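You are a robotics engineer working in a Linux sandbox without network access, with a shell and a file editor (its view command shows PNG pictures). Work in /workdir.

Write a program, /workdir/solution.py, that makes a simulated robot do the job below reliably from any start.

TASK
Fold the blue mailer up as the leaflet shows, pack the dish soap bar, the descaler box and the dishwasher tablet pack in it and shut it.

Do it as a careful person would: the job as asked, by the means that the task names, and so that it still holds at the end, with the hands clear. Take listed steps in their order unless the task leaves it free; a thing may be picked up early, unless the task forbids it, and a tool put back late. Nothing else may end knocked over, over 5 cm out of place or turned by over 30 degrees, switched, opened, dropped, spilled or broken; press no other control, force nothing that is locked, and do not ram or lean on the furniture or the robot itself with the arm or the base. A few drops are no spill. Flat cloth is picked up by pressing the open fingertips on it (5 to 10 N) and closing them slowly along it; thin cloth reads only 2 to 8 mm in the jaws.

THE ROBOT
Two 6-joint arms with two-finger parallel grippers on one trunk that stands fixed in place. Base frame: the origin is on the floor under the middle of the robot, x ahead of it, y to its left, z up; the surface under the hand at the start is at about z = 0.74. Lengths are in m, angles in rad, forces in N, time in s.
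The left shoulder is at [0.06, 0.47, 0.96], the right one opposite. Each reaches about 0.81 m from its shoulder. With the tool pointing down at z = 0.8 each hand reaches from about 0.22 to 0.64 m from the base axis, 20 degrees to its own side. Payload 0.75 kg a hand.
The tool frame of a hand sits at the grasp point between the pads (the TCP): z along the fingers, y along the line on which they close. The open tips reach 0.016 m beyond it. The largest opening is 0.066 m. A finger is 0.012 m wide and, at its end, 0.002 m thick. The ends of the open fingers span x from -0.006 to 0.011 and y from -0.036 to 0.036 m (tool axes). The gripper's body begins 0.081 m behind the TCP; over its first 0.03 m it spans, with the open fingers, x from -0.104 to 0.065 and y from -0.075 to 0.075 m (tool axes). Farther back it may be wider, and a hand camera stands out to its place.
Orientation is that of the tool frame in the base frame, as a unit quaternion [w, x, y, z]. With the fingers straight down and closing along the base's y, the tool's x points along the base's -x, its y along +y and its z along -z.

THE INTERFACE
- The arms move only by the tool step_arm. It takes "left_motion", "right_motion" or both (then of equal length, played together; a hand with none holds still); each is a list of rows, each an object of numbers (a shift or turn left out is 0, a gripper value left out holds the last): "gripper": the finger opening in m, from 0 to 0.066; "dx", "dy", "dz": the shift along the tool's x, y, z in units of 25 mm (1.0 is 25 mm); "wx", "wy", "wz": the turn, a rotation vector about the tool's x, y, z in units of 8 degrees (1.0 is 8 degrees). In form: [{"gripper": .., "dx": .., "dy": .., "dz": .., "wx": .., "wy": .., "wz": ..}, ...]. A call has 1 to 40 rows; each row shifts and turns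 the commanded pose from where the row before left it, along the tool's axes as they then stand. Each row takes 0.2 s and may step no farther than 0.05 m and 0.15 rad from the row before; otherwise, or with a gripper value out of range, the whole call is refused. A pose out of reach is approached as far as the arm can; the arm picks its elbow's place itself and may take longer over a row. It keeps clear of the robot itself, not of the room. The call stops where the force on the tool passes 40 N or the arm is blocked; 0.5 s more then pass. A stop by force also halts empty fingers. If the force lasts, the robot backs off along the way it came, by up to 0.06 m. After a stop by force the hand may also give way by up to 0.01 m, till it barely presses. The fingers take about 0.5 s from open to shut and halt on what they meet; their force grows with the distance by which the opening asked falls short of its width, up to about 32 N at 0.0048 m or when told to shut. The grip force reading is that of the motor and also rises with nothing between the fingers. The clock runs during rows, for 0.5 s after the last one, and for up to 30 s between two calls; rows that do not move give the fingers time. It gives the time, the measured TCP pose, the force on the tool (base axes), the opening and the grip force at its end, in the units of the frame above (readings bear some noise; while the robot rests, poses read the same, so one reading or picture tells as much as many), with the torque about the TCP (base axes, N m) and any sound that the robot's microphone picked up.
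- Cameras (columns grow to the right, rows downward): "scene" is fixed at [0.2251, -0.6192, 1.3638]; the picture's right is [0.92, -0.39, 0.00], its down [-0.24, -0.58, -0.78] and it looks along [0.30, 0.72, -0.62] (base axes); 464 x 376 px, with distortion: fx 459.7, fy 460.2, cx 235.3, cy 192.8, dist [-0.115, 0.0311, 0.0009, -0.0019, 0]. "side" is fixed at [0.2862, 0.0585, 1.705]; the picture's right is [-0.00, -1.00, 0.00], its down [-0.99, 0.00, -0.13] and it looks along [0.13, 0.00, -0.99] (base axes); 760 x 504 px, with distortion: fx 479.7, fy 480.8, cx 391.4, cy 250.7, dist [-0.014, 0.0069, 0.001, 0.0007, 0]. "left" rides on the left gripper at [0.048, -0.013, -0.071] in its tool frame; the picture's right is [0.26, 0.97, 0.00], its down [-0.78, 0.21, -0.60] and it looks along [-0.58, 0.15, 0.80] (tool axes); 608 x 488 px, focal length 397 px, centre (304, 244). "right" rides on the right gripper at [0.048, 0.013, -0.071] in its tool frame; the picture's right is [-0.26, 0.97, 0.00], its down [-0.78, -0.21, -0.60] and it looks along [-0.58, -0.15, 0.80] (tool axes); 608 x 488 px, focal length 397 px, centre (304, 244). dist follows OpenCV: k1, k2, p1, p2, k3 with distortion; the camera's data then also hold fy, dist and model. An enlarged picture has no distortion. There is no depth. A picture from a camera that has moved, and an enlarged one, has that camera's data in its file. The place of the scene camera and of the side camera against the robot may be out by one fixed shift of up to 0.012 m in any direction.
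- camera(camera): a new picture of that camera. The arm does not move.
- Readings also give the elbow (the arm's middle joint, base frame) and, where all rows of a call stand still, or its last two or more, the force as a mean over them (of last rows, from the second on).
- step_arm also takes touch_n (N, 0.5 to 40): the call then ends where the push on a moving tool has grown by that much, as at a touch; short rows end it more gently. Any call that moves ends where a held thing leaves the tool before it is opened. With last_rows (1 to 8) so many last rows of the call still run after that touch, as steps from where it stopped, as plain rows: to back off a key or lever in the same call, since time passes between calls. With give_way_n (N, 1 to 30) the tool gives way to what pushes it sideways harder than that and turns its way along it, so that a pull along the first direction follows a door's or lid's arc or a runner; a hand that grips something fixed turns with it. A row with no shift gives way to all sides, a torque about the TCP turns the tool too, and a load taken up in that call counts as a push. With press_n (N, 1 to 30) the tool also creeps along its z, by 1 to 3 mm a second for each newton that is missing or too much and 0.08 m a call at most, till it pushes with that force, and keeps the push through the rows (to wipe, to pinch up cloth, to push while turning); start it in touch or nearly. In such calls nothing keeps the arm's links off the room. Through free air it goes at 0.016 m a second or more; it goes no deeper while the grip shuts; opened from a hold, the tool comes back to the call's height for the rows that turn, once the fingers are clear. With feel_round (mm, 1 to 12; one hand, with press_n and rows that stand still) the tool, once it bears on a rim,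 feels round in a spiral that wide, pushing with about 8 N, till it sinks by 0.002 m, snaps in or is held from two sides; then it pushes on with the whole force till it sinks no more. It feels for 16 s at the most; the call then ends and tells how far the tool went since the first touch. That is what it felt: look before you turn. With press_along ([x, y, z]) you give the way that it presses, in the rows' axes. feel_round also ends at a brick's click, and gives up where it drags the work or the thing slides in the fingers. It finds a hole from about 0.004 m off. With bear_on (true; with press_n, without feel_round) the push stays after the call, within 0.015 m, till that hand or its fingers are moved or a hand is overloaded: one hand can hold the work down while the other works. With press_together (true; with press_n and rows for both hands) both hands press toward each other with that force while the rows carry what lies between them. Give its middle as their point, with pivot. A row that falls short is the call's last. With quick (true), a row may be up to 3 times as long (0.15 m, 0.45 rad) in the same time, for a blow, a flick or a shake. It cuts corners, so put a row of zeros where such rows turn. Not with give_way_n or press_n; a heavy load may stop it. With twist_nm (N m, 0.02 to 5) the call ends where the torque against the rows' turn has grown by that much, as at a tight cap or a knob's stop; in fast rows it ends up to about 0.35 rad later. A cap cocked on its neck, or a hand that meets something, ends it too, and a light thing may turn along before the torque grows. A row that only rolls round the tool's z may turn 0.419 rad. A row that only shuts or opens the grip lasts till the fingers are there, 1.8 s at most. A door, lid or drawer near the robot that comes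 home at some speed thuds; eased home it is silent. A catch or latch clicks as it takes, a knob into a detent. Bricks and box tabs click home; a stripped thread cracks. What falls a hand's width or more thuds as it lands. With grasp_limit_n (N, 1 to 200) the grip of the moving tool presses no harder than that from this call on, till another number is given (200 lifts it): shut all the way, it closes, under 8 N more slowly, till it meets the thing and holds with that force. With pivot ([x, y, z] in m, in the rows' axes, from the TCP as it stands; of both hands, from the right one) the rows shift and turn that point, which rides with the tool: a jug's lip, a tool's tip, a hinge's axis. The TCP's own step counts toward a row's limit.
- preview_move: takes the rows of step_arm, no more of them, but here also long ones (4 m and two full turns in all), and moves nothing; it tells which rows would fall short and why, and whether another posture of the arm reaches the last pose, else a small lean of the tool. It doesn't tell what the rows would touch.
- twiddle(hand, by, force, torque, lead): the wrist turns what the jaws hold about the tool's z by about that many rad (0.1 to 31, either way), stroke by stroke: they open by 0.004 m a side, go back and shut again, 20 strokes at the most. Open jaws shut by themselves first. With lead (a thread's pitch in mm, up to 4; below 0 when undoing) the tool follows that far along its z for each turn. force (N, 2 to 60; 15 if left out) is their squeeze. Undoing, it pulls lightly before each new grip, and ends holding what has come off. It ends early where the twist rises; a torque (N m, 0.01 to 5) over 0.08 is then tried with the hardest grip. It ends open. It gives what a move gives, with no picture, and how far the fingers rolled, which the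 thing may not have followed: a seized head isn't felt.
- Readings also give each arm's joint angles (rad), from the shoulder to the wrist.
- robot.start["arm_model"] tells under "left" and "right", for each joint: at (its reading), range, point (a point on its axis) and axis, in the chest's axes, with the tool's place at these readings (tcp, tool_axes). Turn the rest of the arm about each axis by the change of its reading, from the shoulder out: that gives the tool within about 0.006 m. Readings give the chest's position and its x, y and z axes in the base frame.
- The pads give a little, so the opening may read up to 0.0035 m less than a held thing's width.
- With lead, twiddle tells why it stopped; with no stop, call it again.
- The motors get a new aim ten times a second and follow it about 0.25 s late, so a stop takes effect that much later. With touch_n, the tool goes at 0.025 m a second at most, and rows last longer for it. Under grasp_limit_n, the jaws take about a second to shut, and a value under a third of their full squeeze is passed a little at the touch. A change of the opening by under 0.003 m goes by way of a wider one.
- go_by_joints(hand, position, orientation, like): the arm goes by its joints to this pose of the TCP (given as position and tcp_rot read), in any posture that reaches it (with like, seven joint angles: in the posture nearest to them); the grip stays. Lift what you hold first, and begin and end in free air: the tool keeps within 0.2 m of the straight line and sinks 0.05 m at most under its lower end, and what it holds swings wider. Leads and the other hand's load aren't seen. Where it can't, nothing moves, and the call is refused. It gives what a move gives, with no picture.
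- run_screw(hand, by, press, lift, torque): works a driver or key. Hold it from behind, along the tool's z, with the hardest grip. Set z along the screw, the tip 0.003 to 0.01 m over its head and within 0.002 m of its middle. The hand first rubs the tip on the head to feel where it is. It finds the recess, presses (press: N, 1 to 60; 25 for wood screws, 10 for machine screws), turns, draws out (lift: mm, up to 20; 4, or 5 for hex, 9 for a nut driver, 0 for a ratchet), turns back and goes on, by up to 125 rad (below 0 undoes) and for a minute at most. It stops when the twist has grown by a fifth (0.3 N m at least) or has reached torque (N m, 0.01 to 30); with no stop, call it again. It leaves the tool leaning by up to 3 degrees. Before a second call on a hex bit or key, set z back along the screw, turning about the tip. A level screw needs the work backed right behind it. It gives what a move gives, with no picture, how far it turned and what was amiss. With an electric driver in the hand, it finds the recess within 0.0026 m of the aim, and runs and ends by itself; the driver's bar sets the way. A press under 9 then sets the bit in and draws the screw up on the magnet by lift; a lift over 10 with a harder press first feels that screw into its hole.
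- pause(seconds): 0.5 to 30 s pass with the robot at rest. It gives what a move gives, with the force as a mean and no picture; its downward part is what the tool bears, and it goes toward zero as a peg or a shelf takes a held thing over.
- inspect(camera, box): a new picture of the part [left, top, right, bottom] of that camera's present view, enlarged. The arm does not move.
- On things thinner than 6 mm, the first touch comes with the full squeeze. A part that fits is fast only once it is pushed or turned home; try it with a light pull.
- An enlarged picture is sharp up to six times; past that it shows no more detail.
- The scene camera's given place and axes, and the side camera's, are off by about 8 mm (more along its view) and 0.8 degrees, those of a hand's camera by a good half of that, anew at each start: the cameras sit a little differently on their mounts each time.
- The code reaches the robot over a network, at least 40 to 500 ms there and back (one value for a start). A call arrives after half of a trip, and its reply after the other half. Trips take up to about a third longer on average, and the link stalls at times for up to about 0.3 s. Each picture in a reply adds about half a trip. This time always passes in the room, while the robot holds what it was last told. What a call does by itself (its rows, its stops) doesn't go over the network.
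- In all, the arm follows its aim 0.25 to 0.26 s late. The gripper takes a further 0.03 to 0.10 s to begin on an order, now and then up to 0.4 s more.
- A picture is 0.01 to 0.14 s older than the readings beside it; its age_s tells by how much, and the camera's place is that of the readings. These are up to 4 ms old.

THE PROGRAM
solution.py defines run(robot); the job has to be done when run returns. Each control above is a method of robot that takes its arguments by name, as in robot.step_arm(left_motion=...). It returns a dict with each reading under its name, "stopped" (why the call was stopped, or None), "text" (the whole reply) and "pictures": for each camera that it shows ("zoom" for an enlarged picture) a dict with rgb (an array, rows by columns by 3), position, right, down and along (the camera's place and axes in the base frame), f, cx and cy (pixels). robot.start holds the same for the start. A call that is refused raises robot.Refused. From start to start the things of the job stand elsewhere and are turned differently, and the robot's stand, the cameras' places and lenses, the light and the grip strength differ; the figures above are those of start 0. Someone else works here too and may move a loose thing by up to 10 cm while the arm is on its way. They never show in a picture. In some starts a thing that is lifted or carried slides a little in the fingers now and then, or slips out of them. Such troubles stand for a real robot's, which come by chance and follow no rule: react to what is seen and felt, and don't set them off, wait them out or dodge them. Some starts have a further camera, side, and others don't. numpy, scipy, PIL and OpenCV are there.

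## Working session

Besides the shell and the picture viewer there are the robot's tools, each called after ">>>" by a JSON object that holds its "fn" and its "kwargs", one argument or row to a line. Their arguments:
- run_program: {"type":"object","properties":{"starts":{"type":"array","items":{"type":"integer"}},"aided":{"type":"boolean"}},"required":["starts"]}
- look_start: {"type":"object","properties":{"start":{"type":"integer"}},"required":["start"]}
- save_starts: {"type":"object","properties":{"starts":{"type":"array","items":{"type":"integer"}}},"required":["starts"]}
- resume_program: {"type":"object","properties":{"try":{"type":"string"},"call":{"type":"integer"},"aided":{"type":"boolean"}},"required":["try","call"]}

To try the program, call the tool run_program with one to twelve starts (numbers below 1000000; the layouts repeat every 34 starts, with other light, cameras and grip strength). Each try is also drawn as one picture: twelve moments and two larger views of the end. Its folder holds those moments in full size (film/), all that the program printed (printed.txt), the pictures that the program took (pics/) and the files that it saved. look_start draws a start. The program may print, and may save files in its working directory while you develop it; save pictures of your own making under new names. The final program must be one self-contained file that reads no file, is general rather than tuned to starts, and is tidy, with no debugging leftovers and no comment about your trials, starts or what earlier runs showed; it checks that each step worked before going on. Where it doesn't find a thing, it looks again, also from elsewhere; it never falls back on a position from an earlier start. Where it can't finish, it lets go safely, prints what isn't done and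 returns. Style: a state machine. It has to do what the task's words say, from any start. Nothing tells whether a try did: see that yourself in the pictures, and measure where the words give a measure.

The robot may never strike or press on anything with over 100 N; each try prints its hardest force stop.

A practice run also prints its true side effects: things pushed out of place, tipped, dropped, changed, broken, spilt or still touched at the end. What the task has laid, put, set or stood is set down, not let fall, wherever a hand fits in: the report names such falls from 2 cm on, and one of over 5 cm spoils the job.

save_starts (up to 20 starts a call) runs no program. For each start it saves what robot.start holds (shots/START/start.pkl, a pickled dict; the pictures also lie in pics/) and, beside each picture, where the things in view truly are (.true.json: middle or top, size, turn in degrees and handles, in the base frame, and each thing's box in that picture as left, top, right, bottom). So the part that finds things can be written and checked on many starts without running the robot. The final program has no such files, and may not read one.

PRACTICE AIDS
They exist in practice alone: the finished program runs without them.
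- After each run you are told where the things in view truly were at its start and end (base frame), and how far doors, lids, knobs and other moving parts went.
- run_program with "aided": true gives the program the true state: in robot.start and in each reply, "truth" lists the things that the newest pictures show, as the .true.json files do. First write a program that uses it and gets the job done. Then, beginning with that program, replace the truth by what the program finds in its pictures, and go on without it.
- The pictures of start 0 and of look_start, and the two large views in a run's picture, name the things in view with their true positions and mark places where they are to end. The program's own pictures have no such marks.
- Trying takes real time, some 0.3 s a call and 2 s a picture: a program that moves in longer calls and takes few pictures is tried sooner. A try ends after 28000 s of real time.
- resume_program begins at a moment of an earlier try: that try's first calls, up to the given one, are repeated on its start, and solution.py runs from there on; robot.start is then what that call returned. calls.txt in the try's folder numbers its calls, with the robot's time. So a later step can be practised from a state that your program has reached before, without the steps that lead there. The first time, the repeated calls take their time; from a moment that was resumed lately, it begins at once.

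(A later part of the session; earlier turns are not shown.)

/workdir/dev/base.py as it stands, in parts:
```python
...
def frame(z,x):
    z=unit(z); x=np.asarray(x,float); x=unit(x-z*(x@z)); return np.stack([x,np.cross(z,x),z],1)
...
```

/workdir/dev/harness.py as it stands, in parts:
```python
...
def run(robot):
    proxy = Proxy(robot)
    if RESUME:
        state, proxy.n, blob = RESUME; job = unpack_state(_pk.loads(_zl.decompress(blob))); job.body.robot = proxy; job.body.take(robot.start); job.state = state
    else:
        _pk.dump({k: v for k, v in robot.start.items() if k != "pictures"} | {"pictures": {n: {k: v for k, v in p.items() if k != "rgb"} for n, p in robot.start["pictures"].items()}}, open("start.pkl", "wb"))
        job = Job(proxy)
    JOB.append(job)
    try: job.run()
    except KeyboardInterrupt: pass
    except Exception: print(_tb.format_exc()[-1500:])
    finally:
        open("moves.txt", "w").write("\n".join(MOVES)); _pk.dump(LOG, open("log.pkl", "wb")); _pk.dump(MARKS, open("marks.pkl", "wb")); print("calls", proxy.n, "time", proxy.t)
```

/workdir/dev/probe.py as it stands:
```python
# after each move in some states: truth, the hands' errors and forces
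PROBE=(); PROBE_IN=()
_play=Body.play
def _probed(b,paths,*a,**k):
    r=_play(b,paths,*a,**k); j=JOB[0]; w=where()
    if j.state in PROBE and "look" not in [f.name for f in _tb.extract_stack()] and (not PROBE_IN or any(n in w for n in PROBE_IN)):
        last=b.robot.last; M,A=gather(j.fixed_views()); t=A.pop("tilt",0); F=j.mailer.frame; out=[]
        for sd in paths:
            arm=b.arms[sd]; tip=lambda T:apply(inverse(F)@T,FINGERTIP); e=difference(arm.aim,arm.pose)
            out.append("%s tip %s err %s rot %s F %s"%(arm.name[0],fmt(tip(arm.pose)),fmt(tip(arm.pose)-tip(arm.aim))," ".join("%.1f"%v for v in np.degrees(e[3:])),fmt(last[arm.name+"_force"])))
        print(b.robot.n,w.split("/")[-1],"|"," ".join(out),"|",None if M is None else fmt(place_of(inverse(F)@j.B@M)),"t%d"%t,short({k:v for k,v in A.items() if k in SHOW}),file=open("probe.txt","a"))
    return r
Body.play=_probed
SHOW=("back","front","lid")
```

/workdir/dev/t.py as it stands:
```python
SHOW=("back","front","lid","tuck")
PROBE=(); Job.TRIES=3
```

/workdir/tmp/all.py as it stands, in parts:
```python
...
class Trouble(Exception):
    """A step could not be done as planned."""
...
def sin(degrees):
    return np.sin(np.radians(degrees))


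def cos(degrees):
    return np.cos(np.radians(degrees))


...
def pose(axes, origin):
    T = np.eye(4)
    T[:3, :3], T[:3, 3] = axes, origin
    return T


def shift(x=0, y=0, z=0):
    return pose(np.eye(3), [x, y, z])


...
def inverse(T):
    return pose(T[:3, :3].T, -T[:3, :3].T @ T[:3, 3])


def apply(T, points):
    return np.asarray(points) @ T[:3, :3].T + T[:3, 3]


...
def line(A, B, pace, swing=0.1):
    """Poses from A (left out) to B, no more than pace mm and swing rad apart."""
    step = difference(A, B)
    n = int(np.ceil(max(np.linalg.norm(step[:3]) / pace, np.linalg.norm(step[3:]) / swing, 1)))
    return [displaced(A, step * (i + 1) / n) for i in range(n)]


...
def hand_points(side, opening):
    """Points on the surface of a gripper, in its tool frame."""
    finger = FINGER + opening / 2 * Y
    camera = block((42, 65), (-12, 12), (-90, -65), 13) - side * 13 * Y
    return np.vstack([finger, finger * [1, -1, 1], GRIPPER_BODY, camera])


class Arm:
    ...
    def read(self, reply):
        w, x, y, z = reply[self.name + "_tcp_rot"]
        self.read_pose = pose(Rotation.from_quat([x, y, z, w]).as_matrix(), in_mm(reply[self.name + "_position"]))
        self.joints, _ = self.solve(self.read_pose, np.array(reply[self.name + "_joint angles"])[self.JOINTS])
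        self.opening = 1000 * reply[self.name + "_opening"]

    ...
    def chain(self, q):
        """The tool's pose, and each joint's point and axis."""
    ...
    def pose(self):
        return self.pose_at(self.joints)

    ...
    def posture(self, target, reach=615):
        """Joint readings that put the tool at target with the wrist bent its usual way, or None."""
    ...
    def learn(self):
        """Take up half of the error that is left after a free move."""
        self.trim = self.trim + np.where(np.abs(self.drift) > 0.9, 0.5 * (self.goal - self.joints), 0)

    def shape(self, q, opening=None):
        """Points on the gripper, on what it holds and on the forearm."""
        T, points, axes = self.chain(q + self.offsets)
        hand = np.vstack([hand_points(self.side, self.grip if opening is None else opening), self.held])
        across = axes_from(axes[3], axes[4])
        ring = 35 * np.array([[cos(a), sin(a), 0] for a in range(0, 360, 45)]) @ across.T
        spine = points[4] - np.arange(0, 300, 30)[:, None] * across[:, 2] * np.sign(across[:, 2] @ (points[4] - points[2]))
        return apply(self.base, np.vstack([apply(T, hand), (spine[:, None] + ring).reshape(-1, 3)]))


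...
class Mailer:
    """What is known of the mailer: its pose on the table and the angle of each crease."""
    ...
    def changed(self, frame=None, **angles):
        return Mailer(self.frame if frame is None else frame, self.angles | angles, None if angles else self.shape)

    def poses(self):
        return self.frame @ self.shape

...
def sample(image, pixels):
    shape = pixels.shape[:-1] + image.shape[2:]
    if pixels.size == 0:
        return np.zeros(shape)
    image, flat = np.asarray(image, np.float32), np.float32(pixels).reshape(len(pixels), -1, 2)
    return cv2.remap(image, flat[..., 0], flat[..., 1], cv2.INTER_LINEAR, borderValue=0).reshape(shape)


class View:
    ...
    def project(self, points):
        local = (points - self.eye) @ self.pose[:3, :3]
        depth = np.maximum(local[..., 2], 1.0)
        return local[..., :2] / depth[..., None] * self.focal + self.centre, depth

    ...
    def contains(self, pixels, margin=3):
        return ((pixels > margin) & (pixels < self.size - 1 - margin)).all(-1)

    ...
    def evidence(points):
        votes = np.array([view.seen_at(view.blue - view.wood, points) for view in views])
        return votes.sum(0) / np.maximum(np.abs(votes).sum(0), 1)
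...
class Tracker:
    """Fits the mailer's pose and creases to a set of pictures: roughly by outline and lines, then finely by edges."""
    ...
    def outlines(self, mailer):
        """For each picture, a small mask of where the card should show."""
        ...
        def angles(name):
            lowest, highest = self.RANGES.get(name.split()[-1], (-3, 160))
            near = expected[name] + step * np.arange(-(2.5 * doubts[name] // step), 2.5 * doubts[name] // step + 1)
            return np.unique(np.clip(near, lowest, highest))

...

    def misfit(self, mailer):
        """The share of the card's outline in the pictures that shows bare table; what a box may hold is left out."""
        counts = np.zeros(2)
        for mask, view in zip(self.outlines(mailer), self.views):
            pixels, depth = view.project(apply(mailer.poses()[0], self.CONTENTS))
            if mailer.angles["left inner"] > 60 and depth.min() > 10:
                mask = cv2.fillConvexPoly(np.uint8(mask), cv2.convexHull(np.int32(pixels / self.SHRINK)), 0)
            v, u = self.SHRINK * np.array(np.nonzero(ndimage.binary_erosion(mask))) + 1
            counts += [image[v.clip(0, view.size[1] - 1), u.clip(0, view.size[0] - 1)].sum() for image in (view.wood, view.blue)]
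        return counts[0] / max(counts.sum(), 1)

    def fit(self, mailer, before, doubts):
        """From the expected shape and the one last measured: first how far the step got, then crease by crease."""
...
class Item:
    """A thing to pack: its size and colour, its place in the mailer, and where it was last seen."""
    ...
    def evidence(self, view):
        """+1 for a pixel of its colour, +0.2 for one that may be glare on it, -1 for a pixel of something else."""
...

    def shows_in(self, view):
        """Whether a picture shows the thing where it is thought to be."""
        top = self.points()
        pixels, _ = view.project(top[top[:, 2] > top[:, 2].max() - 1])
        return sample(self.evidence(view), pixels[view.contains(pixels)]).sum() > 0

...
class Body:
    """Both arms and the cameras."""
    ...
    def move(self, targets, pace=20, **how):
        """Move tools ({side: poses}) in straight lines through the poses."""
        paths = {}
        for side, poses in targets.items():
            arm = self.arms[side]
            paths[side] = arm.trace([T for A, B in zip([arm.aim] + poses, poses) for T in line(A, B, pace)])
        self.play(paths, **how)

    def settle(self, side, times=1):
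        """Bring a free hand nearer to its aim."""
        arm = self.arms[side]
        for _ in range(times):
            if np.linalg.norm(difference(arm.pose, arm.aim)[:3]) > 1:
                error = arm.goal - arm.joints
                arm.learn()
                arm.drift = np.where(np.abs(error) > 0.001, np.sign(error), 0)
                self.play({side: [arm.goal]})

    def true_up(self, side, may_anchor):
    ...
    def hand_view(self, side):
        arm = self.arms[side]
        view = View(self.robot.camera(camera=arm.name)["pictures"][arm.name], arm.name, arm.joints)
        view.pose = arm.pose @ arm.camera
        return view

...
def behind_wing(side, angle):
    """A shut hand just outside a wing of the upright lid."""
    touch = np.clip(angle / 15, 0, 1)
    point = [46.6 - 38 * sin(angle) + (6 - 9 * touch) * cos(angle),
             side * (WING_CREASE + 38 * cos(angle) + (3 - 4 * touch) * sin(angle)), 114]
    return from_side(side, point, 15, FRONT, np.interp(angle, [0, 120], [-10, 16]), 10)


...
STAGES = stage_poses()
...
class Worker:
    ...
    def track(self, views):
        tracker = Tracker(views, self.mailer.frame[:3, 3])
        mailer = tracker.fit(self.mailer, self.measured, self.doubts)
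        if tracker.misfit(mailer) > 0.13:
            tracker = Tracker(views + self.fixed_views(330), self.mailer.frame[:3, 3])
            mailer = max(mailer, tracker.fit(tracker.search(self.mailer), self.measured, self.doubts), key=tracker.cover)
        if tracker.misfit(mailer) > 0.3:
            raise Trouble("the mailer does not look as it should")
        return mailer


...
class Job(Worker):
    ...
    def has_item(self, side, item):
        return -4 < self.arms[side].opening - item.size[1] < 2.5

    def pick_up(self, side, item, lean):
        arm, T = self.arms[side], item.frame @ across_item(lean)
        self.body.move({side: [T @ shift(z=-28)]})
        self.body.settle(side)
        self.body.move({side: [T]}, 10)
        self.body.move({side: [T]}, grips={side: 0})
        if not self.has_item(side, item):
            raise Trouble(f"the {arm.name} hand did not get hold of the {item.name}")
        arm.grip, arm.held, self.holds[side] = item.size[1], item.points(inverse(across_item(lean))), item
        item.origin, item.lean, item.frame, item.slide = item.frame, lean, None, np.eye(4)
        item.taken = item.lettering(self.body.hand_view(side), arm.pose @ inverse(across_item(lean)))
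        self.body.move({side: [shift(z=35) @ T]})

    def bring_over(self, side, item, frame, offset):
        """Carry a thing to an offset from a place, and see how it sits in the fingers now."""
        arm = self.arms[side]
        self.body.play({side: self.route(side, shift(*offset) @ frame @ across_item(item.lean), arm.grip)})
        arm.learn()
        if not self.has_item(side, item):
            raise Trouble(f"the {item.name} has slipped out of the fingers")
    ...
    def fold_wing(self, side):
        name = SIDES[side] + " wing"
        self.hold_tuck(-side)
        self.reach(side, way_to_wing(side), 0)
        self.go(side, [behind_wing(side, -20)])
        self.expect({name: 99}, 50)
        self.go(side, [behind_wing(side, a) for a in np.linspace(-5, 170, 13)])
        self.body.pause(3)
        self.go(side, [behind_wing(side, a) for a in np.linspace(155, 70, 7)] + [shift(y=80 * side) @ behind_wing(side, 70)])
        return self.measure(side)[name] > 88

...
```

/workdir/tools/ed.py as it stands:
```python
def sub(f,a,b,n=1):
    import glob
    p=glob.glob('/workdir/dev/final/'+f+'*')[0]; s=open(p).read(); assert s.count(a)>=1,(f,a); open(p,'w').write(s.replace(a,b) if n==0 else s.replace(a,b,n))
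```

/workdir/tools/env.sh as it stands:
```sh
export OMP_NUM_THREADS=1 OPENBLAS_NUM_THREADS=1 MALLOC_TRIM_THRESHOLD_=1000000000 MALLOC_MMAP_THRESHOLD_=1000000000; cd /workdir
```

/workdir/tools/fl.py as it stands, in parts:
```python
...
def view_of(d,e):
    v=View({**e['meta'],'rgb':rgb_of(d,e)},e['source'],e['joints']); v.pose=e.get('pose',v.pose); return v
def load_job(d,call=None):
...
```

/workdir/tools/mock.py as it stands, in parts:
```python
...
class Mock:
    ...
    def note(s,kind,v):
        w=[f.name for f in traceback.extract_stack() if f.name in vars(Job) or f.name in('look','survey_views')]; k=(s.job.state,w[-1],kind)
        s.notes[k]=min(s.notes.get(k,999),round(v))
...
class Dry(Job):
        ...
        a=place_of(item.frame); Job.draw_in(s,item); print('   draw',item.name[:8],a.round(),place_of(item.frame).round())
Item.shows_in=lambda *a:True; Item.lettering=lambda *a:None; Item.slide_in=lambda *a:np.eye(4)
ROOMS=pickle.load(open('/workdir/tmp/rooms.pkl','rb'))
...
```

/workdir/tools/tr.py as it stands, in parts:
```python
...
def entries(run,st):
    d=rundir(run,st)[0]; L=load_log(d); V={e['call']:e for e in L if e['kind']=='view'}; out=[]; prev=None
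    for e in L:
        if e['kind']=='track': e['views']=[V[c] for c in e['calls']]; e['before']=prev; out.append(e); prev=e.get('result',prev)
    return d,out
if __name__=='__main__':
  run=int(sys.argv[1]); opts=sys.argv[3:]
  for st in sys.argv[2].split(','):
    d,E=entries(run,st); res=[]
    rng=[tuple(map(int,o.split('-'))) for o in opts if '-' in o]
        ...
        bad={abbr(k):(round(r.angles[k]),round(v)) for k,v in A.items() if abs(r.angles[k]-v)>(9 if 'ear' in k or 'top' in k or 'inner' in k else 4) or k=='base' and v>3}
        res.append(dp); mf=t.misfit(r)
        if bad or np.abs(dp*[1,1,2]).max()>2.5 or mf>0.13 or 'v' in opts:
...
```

View /workdir/tmp/a.png

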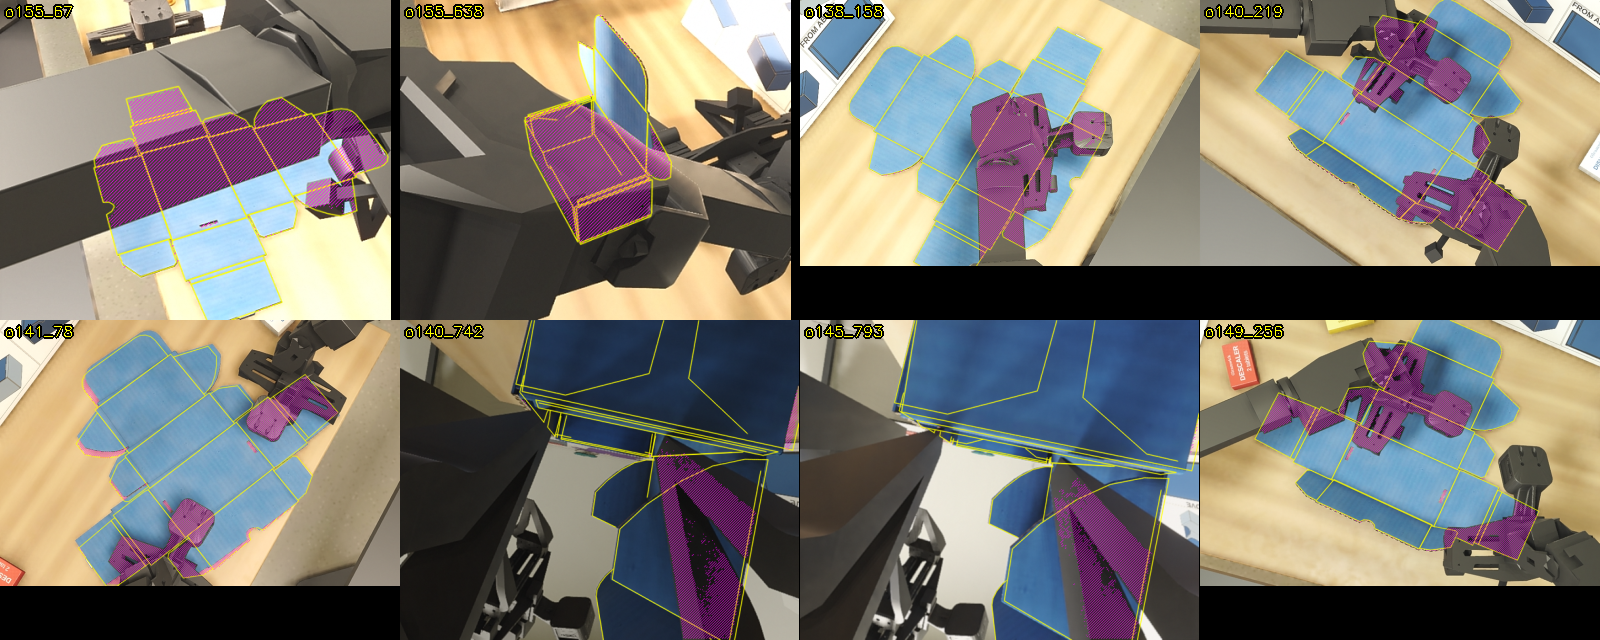

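```bash
cd /workdir; . tools/env.sh; cat > tmp/e1.py <<'EOF'
exec(open('/workdir/tools/ed.py').read())
sub('52','''            counts += [image[v.clip(0, view.size[1] - 1), u.clip(0, view.size[0] - 1)].sum() for image in (view.wood, view.blue)]
''','''            at = v.clip(0, view.size[1] - 1), u.clip(0, view.size[0] - 1)
            counts += (view.wood[at] * (view.light[at] > 0.65)).sum(), view.blue[at].sum()
''')
EOF
python3 tmp/e1.py; cat > tmp/q.py <<'EOF'
exec(open('/workdir/tools/tr.py').read().split("if __name__")[0])
R=np.random.default_rng(0)
for run,sts in eval(sys.argv[1]):
  for st in sts:
    d,E=entries(run,st); out=[]; off=[]
    for e in E:
        views=[view_of(d,v) for v in e['views']]; m=Mailer(*e['result']) if 'result' in e else Mailer(e['frame'],e['angles']); t=Tracker(views,m.frame[:3,3])
        out.append((round(t.misfit(m),2),e['calls'][-1])); a=R.uniform(0,360)
        off.append([t.misfit(m.changed(shift(r*cos(a),r*sin(a))@m.frame)) for r in (30,60)])
    print(st,len(out),[(float(a),b) for a,b in sorted(out)[::-1][:3]],(np.percentile(off,[0,10,50],axis=0).T*100).round().tolist(),flush=True)
EOF
python3 tmp/q.py "[(73,[139,141,145,146,148,163,138,140,142])]" > tmp/o1.txt 2>&1 & python3 tmp/q.py "[(73,[143]),(74,[149,151,153,155,156,157,158])]" > tmp/o2.txt 2>&1; wait; cat tmp/o1.txt tmp/o2.txt | head -c 3000
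```

```text
139 53 [(0.01, 707), (0.01, 655), (0.01, 650)] [[3.0, 7.0, 12.0], [9.0, 15.0, 23.0]]
141 59 [(0.14, 272), (0.1, 78), (0.03, 700)] [[6.0, 9.0, 16.0], [13.0, 19.0, 33.0]]
145 64 [(0.11, 793), (0.03, 745), (0.02, 778)] [[7.0, 9.0, 15.0], [11.0, 19.0, 28.0]]
146 61 [(0.11, 305), (0.04, 718), (0.02, 751)] [[6.0, 9.0, 14.0], [10.0, 17.0, 28.0]]
148 58 [(0.02, 759), (0.02, 743), (0.02, 710)] [[2.0, 7.0, 14.0], [8.0, 15.0, 27.0]]
163 60 [(0.02, 783), (0.02, 711), (0.01, 758)] [[5.0, 7.0, 12.0], [11.0, 15.0, 24.0]]
138 55 [(0.14, 205), (0.11, 63), (0.09, 228)] [[6.0, 9.0, 16.0], [14.0, 15.0, 30.0]]
140 56 [(0.13, 219), (0.06, 258), (0.04, 213)] [[5.0, 8.0, 16.0], [11.0, 17.0, 32.0]]
142 55 [(0.09, 615), (0.03, 224), (0.03, 204)] [[6.0, 9.0, 18.0], [13.0, 18.0, 33.0]]
143 63 [(0.02, 795), (0.02, 779), (0.02, 746)] [[6.0, 8.0, 14.0], [12.0, 17.0, 28.0]]
149 60 [(0.09, 256), (0.05, 335), (0.04, 404)] [[3.0, 8.0, 15.0], [10.0, 17.0, 29.0]]
151 55 [(0.05, 249), (0.04, 207), (0.02, 745)] [[6.0, 9.0, 17.0], [13.0, 16.0, 32.0]]
153 60 [(0.02, 755), (0.02, 733), (0.01, 808)] [[2.0, 6.0, 13.0], [8.0, 14.0, 25.0]]
155 53 [(0.19, 67), (0.15, 638), (0.14, 692)] [[4.0, 7.0, 15.0], [9.0, 14.0, 30.0]]
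156 54 [(0.03, 670), (0.02, 744), (0.02, 703)] [[5.0, 7.0, 17.0], [11.0, 14.0, 32.0]]
157 52 [(0.02, 746), (0.02, 710), (0.02, 705)] [[4.0, 7.0, 15.0], [9.0, 15.0, 30.0]]
158 54 [(0.02, 686), (0.02, 420), (0.01, 732)] [[4.0, 7.0, 17.0], [8.0, 13.0, 33.0]]
```

```bash
cd /workdir; . tools/env.sh; cat > tmp/e1.py <<'EOF'
exec(open('/workdir/tools/ed.py').read())
sub('20','''    def shape(self, q, opening=None):''','''    def balls(self):
        """Balls (x, y, z, radius) that take in the whole arm as it stands."""
        T, points, _ = self.chain(self.joints + self.offsets)
        links = np.vstack([np.linspace(points[1], points[2], 8), np.linspace(points[2], points[4], 9)])
        centres = np.vstack([links, apply(T, [[0, 0, -150], [-80, 0, -115], [0, 40, -85], [0, -40, -85], [0, 0, -40]])])
        return np.c_[apply(self.base, centres), [60] * len(links) + [50] * 5]

    def shape(self, q, opening=None):''')
sub('52','''    def misfit(self, mailer):
        """The share of the card's outline in the pictures that shows bare table; what a box may hold is left out."""
        counts = np.zeros(2)
        for mask, view in zip(self.outlines(mailer), self.views):
            pixels, depth = view.project(apply(mailer.poses()[0], self.CONTENTS))
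            if mailer.angles["left inner"] > 60 and depth.min() > 10:
                mask = cv2.fillConvexPoly(np.uint8(mask), cv2.convexHull(np.int32(pixels / self.SHRINK)), 0)
''','''    def misfit(self, mailer, arms):
        """The share of the card's outline in the pictures that shows bare table; the arms and the contents are left out."""
        balls, counts = np.vstack([arm.balls() for arm in arms]), np.zeros(2)
        for mask, view in zip(map(np.uint8, self.outlines(mailer)), self.views):
            pixels, depths = view.project(apply(mailer.poses()[0], self.CONTENTS))
            if mailer.angles["left inner"] > 60 and depths.min() > 10:
                cv2.fillConvexPoly(mask, cv2.convexHull(np.int32(pixels / self.SHRINK)), 0)
            for pixel, depth, radius in zip(*view.project(balls[:, :3]), balls[:, 3]):
                if view.joints is None and depth > radius:
                    cv2.circle(mask, np.int32(pixel / self.SHRINK).tolist(), int(radius * view.focal / depth / self.SHRINK), 0, -1)
''')
sub('80','''        tracker = Tracker(views, self.mailer.frame[:3, 3])
        mailer = tracker.fit(self.mailer, self.measured, self.doubts)
        if tracker.misfit(mailer) > 0.13:''','''        tracker = Tracker(views, self.mailer.frame[:3, 3])
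        mailer = tracker.fit(self.mailer, self.measured, self.doubts)
        if tracker.misfit(mailer, self.arms.values()) > 0.13:''')
sub('80','if tracker.misfit(mailer) > 0.3:','if tracker.misfit(mailer, self.arms.values()) > 0.3:')
sub('90','''        self.body.move({side: [T @ shift(z=-28)]})
        self.body.settle(side)
        self.body.move({side: [T]}, 10)
        self.body.move({side: [T]}, grips={side: 0})
''','''        self.body.move({side: [T @ shift(z=-32)]})
        self.body.settle(side)
        if not item.shows_in(self.body.hand_view(side), 0.4 - 0.2 * self.tries):
            raise Trouble(f"the {item.name} has been moved")
        self.body.move({side: [T]}, 10)
        if arm.pose[2, 3] > T[2, 3] + 8:
            raise Trouble(f"a finger has come down on the {item.name}")
        self.body.move({side: [T]}, grips={side: 0})
''')
sub('90','''        self.body.move({side: [shift(z=35) @ T]})

    def bring_over''','''        self.body.move({side: [shift(z=35) @ T]})
        self.check_load(side, item)

    def check_load(self, side, item):
        if not self.has_item(side, item):
            raise Trouble(f"the {item.name} has slipped out of the fingers")

    def bring_over''')
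sub('90','''        arm.learn()
        if not self.has_item(side, item):
            raise Trouble(f"the {item.name} has slipped out of the fingers")
''','''        arm.learn()
        self.check_load(side, item)
''')
sub('55','''    def shows_in(self, view):''','''    def shows_in(self, view, least=0.0):''')
sub('55','''        return sample(self.evidence(view), pixels[view.contains(pixels)]).sum() > 0''','''        votes = sample(self.evidence(view), pixels[view.contains(pixels)])
        self.shown = votes.mean()  # DEV
        return votes.sum() > least * len(votes)''')
EOF
python3 tmp/e1.py; cat > tmp/q.py <<'EOF'
exec(open('/workdir/tools/tr.py').read().split("if __name__")[0])
R=np.random.default_rng(0)
for run,sts in eval(sys.argv[1]):
  for st in sts:
    d,E=entries(run,st); out=[]; off=[]; arms=load_job(d).arms
    for e in E:
        for k,a in arms.items():
            q=a.posture(e['arms'][k]['pose']); a.joints=a.joints if q is None else q
        A=arms.values()
        views=[view_of(d,v) for v in e['views']]; m=Mailer(*e['result']) if 'result' in e else Mailer(e['frame'],e['angles']); t=Tracker(views,m.frame[:3,3])
        out.append((round(t.misfit(m,A),2),e['calls'][-1])); a=R.uniform(0,360)
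        off.append([t.misfit(m.changed(shift(r*cos(a),r*sin(a))@m.frame),A) for r in (30,60)])
    print(st,len(out),[(float(a),b) for a,b in sorted(out)[::-1][:3]],(np.percentile(off,[0,10,50],axis=0).T*100).round().tolist(),flush=True)
EOF
python3 tmp/q.py "[(73,[141,145,146,138])]" > tmp/o1.txt 2>&1 & python3 tmp/q.py "[(73,[140,142]),(74,[149,155])]" > tmp/o2.txt 2>&1; wait; cat tmp/o1.txt tmp/o2.txt | head -c 3000; sed -i 's/t.misfit(r)/t.misfit(r,ARMS.values())/; s/d,E=entries(run,st); res=\[\]/d,E=entries(run,st); res=[]; ARMS=load_job(d).arms/' tools/tr.py
```

```text
141 59 [(0.03, 700), (0.02, 748), (0.02, 733)] [[5.0, 10.0, 15.0], [11.0, 19.0, 27.0]]
145 64 [(0.11, 793), (0.03, 745), (0.02, 778)] [[5.0, 8.0, 15.0], [8.0, 18.0, 28.0]]
146 61 [(0.04, 718), (0.02, 751), (0.02, 713)] [[4.0, 6.0, 15.0], [8.0, 13.0, 28.0]]
138 55 [(0.02, 686), (0.02, 653), (0.02, 496)] [[5.0, 8.0, 15.0], [7.0, 15.0, 28.0]]
140 56 [(0.03, 742), (0.02, 727), (0.02, 694)] [[3.0, 7.0, 15.0], [8.0, 14.0, 27.0]]
142 55 [(0.02, 686), (0.02, 653), (0.02, 417)] [[5.0, 9.0, 17.0], [13.0, 17.0, 32.0]]
149 60 [(0.03, 751), (0.02, 828), (0.02, 786)] [[5.0, 8.0, 17.0], [9.0, 16.0, 33.0]]
155 53 [(0.02, 692), (0.02, 638), (0.02, 514)] [[2.0, 6.0, 17.0], [8.0, 11.0, 33.0]]
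```

```bash
cd /workdir; . tools/env.sh; python3 - <<'EOF'
exec(open('/workdir/tools/ed.py').read())
sub('80','self.arms.values()) > 0.13:','self.arms.values()) > 0.08:')
EOF
sed -i 's/^Item.shows_in=lambda \*a:True/Item.shows_in=lambda *a:True/' tools/mock.py
cat > tools/envl.py <<'EOF'
"""how far the real hand paths stick out of the STAGES envelope"""
src=open('/workdir/tools/mock.py').read().split("if __name__")[0]; exec(src)
ST={"lift the front":"lift front","lift the back":"lift back","stand the back":"stand back","stand the front":"stand front","right wall":"right","right ears":"right","left wall":"left","left ears":"left","wing":"closing","tuck":"closing","shut":"closing"}
DIRS={'leaf':(np.array([1,0,-.5])/1.118,999),'leafL':(np.array([.87,.5,-.5])/1.118,999),'leafR':(np.array([.87,-.5,-.5])/1.118,999),'rack':(np.array([0,1,0]),125),'plate':(np.array([-1,0,0]),100)}
ext=lambda P,k:(P[P[:,2]<DIRS[k][1]]@DIRS[k][0]).max(initial=-999)
REC={}
_mv=Body.move
def mv(b,targets,pace=20,**how):
    j=b.robot.job; st=[v for k,v in ST.items() if k in j.state]; fr=[f for f in traceback.extract_stack() if f.name in vars(Job) or f.name in('press','pinch','withdraw')]
    if st and not any(f.name in('drag','carry','make_room') for f in fr):
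        for side,poses in targets.items():
            a=b.arms[side]
            P=np.vstack([apply(inverse(j.mailer.frame)@T,hand_points(side,a.grip)) for A,B in zip([a.aim]+poses,poses) for T in [A]+line(A,B,20)])
            for k in DIRS:
                key=(st[0],k); v=ext(P,k)
                if v>REC.get(key,(-999,))[0]: REC[key]=(v,"%s:%d"%(fr[-1].name,fr[-1].lineno))
    return _mv(b,targets,pace,**how)
Body.move=mv
m=Mock(0); j=m.job=Dry(m); j.n=0; j.run()
src=open('/workdir/tmp/all.py').read().split('\n')
for (st,k),(v,w) in REC.items():
    e=ext(np.vstack([apply(T, hand_points(side, grip)) for side, T, grip in STAGES[st]]),k)
    if v>e+3: print(st,k,round(v),round(e),w,src[int(w.split(':')[1])-1].strip()[:110])
EOF
python3 tools/envl.py | head -c 5000
```

```text
   park lay the  15 descaler left [585. 270.  30.]
   park lay the  15 dishwash right [ 510. -285.    0.]
   park lay the  15 dish soa left [390. 285.  30.]
lift back rack 121 109 withdraw:1458 self.body.move({side: [next((T for T in ways if arm.posture(T) is not None), ways[-1])]})
stand front plate 147 143 overbend:1843 self.go(RIGHT, [against_wall(end, a) for a in np.linspace(141, peak, 6)], load=force * push(peak))
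right rack 273 260 withdraw:1458 self.body.move({side: [next((T for T in ways if arm.posture(T) is not None), ways[-1])]})
closing rack 331 318 fold_wing:2195 self.go(side, [behind_wing(side, a) for a in np.linspace(155, 70, 7)] + [shift(y=80 * side) @ behind_wing(side
```

```bash
cd /workdir; . tools/env.sh; python3 - <<'EOF'
exec(open('/workdir/tools/ed.py').read())
sub('90','[shift(y=80 * side) @ behind_wing(side, 70)]','[shift(y=65 * side) @ behind_wing(side, 70)]')
EOF
cat >> dev/aid.py <<'EOF'
_si=Item.shows_in
def _shows_in(s,view,least=0.0):
    r=_si(s,view,least); note("[shown%s %s %.2f]"%("" if least else "-in",s.colour,s.shown),end=""); return r
Item.shows_in=_shows_in
EOF
sed -i 's/print("calls", proxy.n, "time", proxy.t)/print("calls", proxy.n, "time", proxy.t, "MB", __import__("resource").getrusage(0).ru_maxrss \/\/ 1024)/' dev/harness.py
python3 tools/mock.py 0 | head -c 1000; python3 tools/build.py dev/aid.py,dev/probe.py,dev/t.py
```

```text
start 0 [348. -39.  19.] front 240 right -395 rack 350.0
   park lay the  15 descaler left [585. 270.  30.]
   park lay the  15 dishwash right [ 510. -285.    0.]
   park lay the  15 dish soa left [390. 285.  30.]
    [375 -10   0] [375 -10   0] [365   0   0] [365   0   0] [365   0   0] [365   0   0] [375  10   0] cal 29 calls 386 pics 263 t 1135 cpu 24
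```

>>> {"fn": "run_program", "kwargs": {
  "starts": [173,147,150,152,154,155,160,161,162,164],
  "aided": true
}}

```text
start 173: the program ran to its end; ended at 1444 s after 920 calls; force stops 0; side effects: none; picture: runs/075_start173/film.png
truly, at the start (base frame, m): blue mailer middle [0.325, -0.175, 0.741], turned -78.0 degrees; dish soap bar middle [0.507, 0.131, 0.749], turned 107.0 degrees; blue mailer inside top [0.329, -0.174, 0.743], turned -78.0 degrees; descaler box middle [0.299, 0.141, 0.748], turned -66.0 degrees; dishwasher tablet pack middle [0.519, -0.321, 0.748], turned -84.0 degrees; blue mailer left inner wall middle [0.287, 0.005, 0.741], turned to -0.0 degrees (shut 90.0, open 0.0); blue mailer left wall top middle [0.294, -0.028, 0.741], turned to -0.0 degrees (shut 90.0, open 0.0); blue mailer left back ear middle [0.378, -0.062, 0.741], turned to 0.0 degrees (shut 90.0, open 0.0); blue mailer left outer wall middle [0.301, -0.062, 0.741], turned to -0.0 degrees (shut 90.0, open 0.0); blue mailer right inner wall middle [0.363, -0.354, 0.741], turned to -0.0 degrees (shut 90.0, open 0.0); blue mailer right wall top middle [0.356, -0.321, 0.741], turned to -0.0 degrees (shut 90.0, open 0.0); blue mailer right back ear middle [0.419, -0.256, 0.741], turned to 0.0 degrees (shut 90.0, open 0.0); blue mailer left lid wing middle [0.454, -0.051, 0.741], turned to 0.0 degrees (shut 90.0, open 0.0); blue mailer right outer wall middle [0.349, -0.287, 0.741], turned to -0.0 degrees (shut 90.0, open 0.0); blue mailer right lid wing middle [0.493, -0.236, 0.741], turned to 0.0 degrees (shut 90.0, open 0.0); vent tube middle [0.372, 0.275, 0.8], turned -90.0 degrees
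truly, at the end (base frame, m): blue mailer middle [0.35, -0.074, 0.741], turned -99.0 degrees; dish soap bar middle [0.352, -0.073, 0.769], turned 171.0 degrees; blue mailer inside top [0.353, -0.074, 0.743], turned -99.0 degrees; descaler box middle [0.358, -0.047, 0.751], turned -7.0 degrees; dishwasher tablet pack middle [0.351, -0.098, 0.751], turned -10.0 degrees; vent tube middle [0.372, 0.275, 0.8], turned -90.0 degrees; vent tube middle [0.442, 0.275, 0.8], turned -90.0 degrees; vent tube middle [0.512, 0.275, 0.8], turned -90.0 degrees; bottle teat middle [0.352, 0.365, 0.758], turned -90.0 degrees; bottle teat middle [0.437, 0.365, 0.758], turned -90.0 degrees; blue mailer right wall top middle [0.337, -0.153, 0.805], turned to 82.3 degrees (shut 90.0, open 0.0); blue mailer right outer wall middle [0.336, -0.156, 0.773], turned to 89.6 degrees (shut 90.0, open 0.0); pink teat cover middle [0.312, 0.49, 0.759], turned -90.0 degrees; blue mailer right inner wall middle [0.337, -0.149, 0.775], turned to 97.0 degrees (shut 90.0, open 0.0); blue mailer right lid wing middle [0.341, -0.142, 0.78], turned to 98.9 degrees (shut 90.0, open 0.0); bottle teat middle [0.522, 0.365, 0.758], turned -90.0 degrees
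truly, parts that move: blue mailer left inner wall turns from 90 (shut) to 0 (open) degrees: -0 at the start, -0 to 110.1 on the way, 97.1 at the end; blue mailer left wall top turns from 90 (shut) to 0 (open) degrees: -0 at the start, -0 to 97.9 on the way, 82.2 at the end; blue mailer left back ear turns from 90 (shut) to 0 (open) degrees: 0 at the start, -43.6 to 146.3 on the way, 89.4 at the end; blue mailer left outer wall turns from 90 (shut) to 0 (open) degrees: -0 at the start, -0.2 to 90.3 on the way, 89.6 at the end; blue mailer right inner wall turns from 90 (shut) to 0 (open) degrees: -0 at the start, -0 to 111.5 on the way, 97 at the end; blue mailer right wall top turns from 90 (shut) to 0 (open) degrees: -0 at the start, -0.1 to 98 on the way, 82.3 at the end; blue mailer right back ear turns from 90 (shut) to 0 (open) degrees: 0 at the start, -43.6 to 141.9 on the way, 89.4 at the end; blue mailer left lid wing turns from 90 (shut) to 0 (open) degrees: 0 at the start, 0 to 172 on the way, 98.8 at the end
lay the blank straight: the descaler box has been moved
FAILED lay the blank straight 48
pack the tablet pack: the dishwasher tablet pack has been moved
FAILED pack the tablet pack 707
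pack the soap bar: the dish soap bar has been moved
FAILED pack the soap bar 764
calls 920 time 1444.2 MB 325

start 147: the program ran to its end; ended at 1519 s after 855 calls; force stops 0; side effects: none; picture: runs/075_start147/film.png
truly, at the start (base frame, m): blue mailer middle [0.354, -0.131, 0.741], turned -105.0 degrees; dish soap bar middle [0.408, 0.202, 0.749], turned -9.0 degrees; blue mailer inside top [0.358, -0.132, 0.743], turned -105.0 degrees; descaler box middle [0.59, 0.037, 0.748], turned 111.0 degrees; dishwasher tablet pack middle [0.507, -0.372, 0.748], turned 18.0 degrees; blue mailer left inner wall middle [0.401, 0.047, 0.741], turned to -0.0 degrees (shut 90.0, open 0.0); blue mailer left wall top middle [0.393, 0.014, 0.741], turned to -0.0 degrees (shut 90.0, open 0.0); blue mailer left front ear middle [0.307, -0.015, 0.741], turned to -0.0 degrees (shut 90.0, open 0.0); blue mailer left outer wall middle [0.384, -0.02, 0.741], turned to -0.0 degrees (shut 90.0, open 0.0); blue mailer left back ear middle [0.453, -0.054, 0.741], turned to 0.0 degrees (shut 90.0, open 0.0); blue mailer front wall middle [0.28, -0.111, 0.741], turned to 0.0 degrees (shut 90.0, open 0.0); blue mailer right wall top middle [0.315, -0.275, 0.741], turned to -0.0 degrees (shut 90.0, open 0.0); blue mailer right back ear middle [0.401, -0.246, 0.741], turned to 0.0 degrees (shut 90.0, open 0.0); blue mailer right outer wall middle [0.324, -0.242, 0.741], turned to -0.0 degrees (shut 90.0, open 0.0); blue mailer right inner wall middle [0.306, -0.308, 0.741], turned to -0.0 degrees (shut 90.0, open 0.0); blue mailer back wall middle [0.428, -0.151, 0.741], turned to -0.0 degrees (shut 90.0, open 0.0)
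truly, at the end (base frame, m): blue mailer middle [0.367, -0.05, 0.741], turned -92.0 degrees; dish soap bar middle [0.367, -0.048, 0.769], turned -3.0 degrees; blue mailer inside top [0.371, -0.05, 0.743], turned -92.0 degrees; descaler box middle [0.37, -0.019, 0.751], turned 175.0 degrees; dishwasher tablet pack middle [0.366, -0.073, 0.751], turned 177.0 degrees; vent tube middle [0.422, 0.325, 0.8], turned -90.0 degrees; vent tube middle [0.492, 0.325, 0.8], turned -90.0 degrees; vent tube middle [0.562, 0.325, 0.8], turned -90.0 degrees; bottle teat middle [0.402, 0.415, 0.758], turned -90.0 degrees; blue mailer right wall top middle [0.363, -0.13, 0.805], turned to 82.5 degrees (shut 90.0, open 0.0); bottle teat middle [0.487, 0.415, 0.758], turned -90.0 degrees; blue mailer right outer wall middle [0.363, -0.133, 0.773], turned to 89.6 degrees (shut 90.0, open 0.0); blue mailer right inner wall middle [0.364, -0.126, 0.775], turned to 96.8 degrees (shut 90.0, open 0.0); blue mailer right back ear middle [0.389, -0.131, 0.771], turned to 89.4 degrees (shut 90.0, open 0.0); blue mailer right lid wing middle [0.366, -0.118, 0.78], turned to 99.5 degrees (shut 90.0, open 0.0); blue mailer right front ear middle [0.335, -0.129, 0.773], turned to 89.3 degrees (shut 90.0, open 0.0)
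truly, parts that move: blue mailer left inner wall turns from 90 (shut) to 0 (open) degrees: -0 at the start, -0 to 112.6 on the way, 84.4 at the end; blue mailer left wall top turns from 90 (shut) to 0 (open) degrees: -0 at the start, -0 to 99.3 on the way, 95 at the end; blue mailer left front ear turns from 90 (shut) to 0 (open) degrees: -0 at the start, -51.5 to 140.1 on the way, 89.3 at the end; blue mailer left outer wall turns from 90 (shut) to 0 (open) degrees: -0 at the start, -0.2 to 90.3 on the way, 89.6 at the end; blue mailer left back ear turns from 90 (shut) to 0 (open) degrees: 0 at the start, -44.5 to 148.2 on the way, 89.4 at the end; blue mailer front wall turns from 90 (shut) to 0 (open) degrees: 0 at the start, 0 to 155.7 on the way, 85.8 at the end; blue mailer right wall top turns from 90 (shut) to 0 (open) degrees: -0 at the start, -0 to 99.3 on the way, 82.5 at the end; blue mailer right back ear turns from 90 (shut) to 0 (open) degrees: 0 at the start, -44.6 to 140.6 on the way, 89.4 at the end
pack the descaler box: the descaler box has been moved
FAILED pack the descaler box 611
pack the soap bar: the dish soap bar has been moved
FAILED pack the soap bar 700
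calls 855 time 1519.0 MB 324

start 150: the program ran to its end; ended at 1292 s after 810 calls; force stops 0; side effects: none; picture: runs/075_start150/film.png
truly, at the start (base frame, m): blue mailer middle [0.394, -0.069, 0.741], turned -100.0 degrees; dish soap bar middle [0.365, 0.248, 0.749], turned -129.0 degrees; blue mailer inside top [0.398, -0.07, 0.743], turned -100.0 degrees; descaler box middle [0.454, 0.27, 0.748], turned 73.0 degrees; dishwasher tablet pack middle [0.479, -0.317, 0.748], turned 47.0 degrees; blue mailer right outer wall middle [0.374, -0.183, 0.741], turned to -0.0 degrees (shut 90.0, open 0.0); blue mailer right wall top middle [0.368, -0.217, 0.741], turned to -0.0 degrees (shut 90.0, open 0.0); blue mailer right back ear middle [0.451, -0.18, 0.741], turned to 0.0 degrees (shut 90.0, open 0.0); blue mailer right front ear middle [0.302, -0.154, 0.741], turned to -0.0 degrees (shut 90.0, open 0.0); blue mailer right inner wall middle [0.362, -0.25, 0.741], turned to -0.0 degrees (shut 90.0, open 0.0); blue mailer back wall middle [0.47, -0.082, 0.741], turned to -0.0 degrees (shut 90.0, open 0.0); blue mailer front wall middle [0.318, -0.056, 0.741], turned to 0.0 degrees (shut 90.0, open 0.0); blue mailer right lid wing middle [0.527, -0.189, 0.741], turned to 0.0 degrees (shut 90.0, open 0.0); blue mailer lid middle [0.544, -0.095, 0.741], turned to -0.0 degrees (shut 90.0, open 0.0); blue mailer left back ear middle [0.485, 0.016, 0.741], turned to 0.0 degrees (shut 90.0, open 0.0); blue mailer left front ear middle [0.336, 0.042, 0.741], turned to -0.0 degrees (shut 90.0, open 0.0)
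truly, at the end (base frame, m): blue mailer middle [0.373, -0.031, 0.741], turned -89.0 degrees; dish soap bar middle [0.377, -0.03, 0.769], turned -179.0 degrees; blue mailer inside top [0.377, -0.031, 0.743], turned -89.0 degrees; descaler box middle [0.376, 0.001, 0.751], turned -1.0 degrees; dishwasher tablet pack middle [0.377, -0.056, 0.751], turned 1.0 degrees; vent tube middle [0.472, 0.375, 0.8], turned -90.0 degrees; vent tube middle [0.542, 0.375, 0.8], turned -90.0 degrees; blue mailer right wall top middle [0.374, -0.111, 0.805], turned to 81.6 degrees (shut 90.0, open 0.0); bottle teat middle [0.452, 0.465, 0.758], turned -90.0 degrees; vent tube middle [0.612, 0.375, 0.8], turned -90.0 degrees; blue mailer right outer wall middle [0.374, -0.114, 0.773], turned to 89.6 degrees (shut 90.0, open 0.0); blue mailer right front ear middle [0.344, -0.111, 0.774], turned to 89.3 degrees (shut 90.0, open 0.0); blue mailer right inner wall middle [0.374, -0.107, 0.775], turned to 97.7 degrees (shut 90.0, open 0.0); blue mailer right back ear middle [0.399, -0.111, 0.771], turned to 89.4 degrees (shut 90.0, open 0.0); blue mailer right lid wing middle [0.376, -0.099, 0.78], turned to 98.9 degrees (shut 90.0, open 0.0); bottle teat middle [0.537, 0.465, 0.758], turned -90.0 degrees
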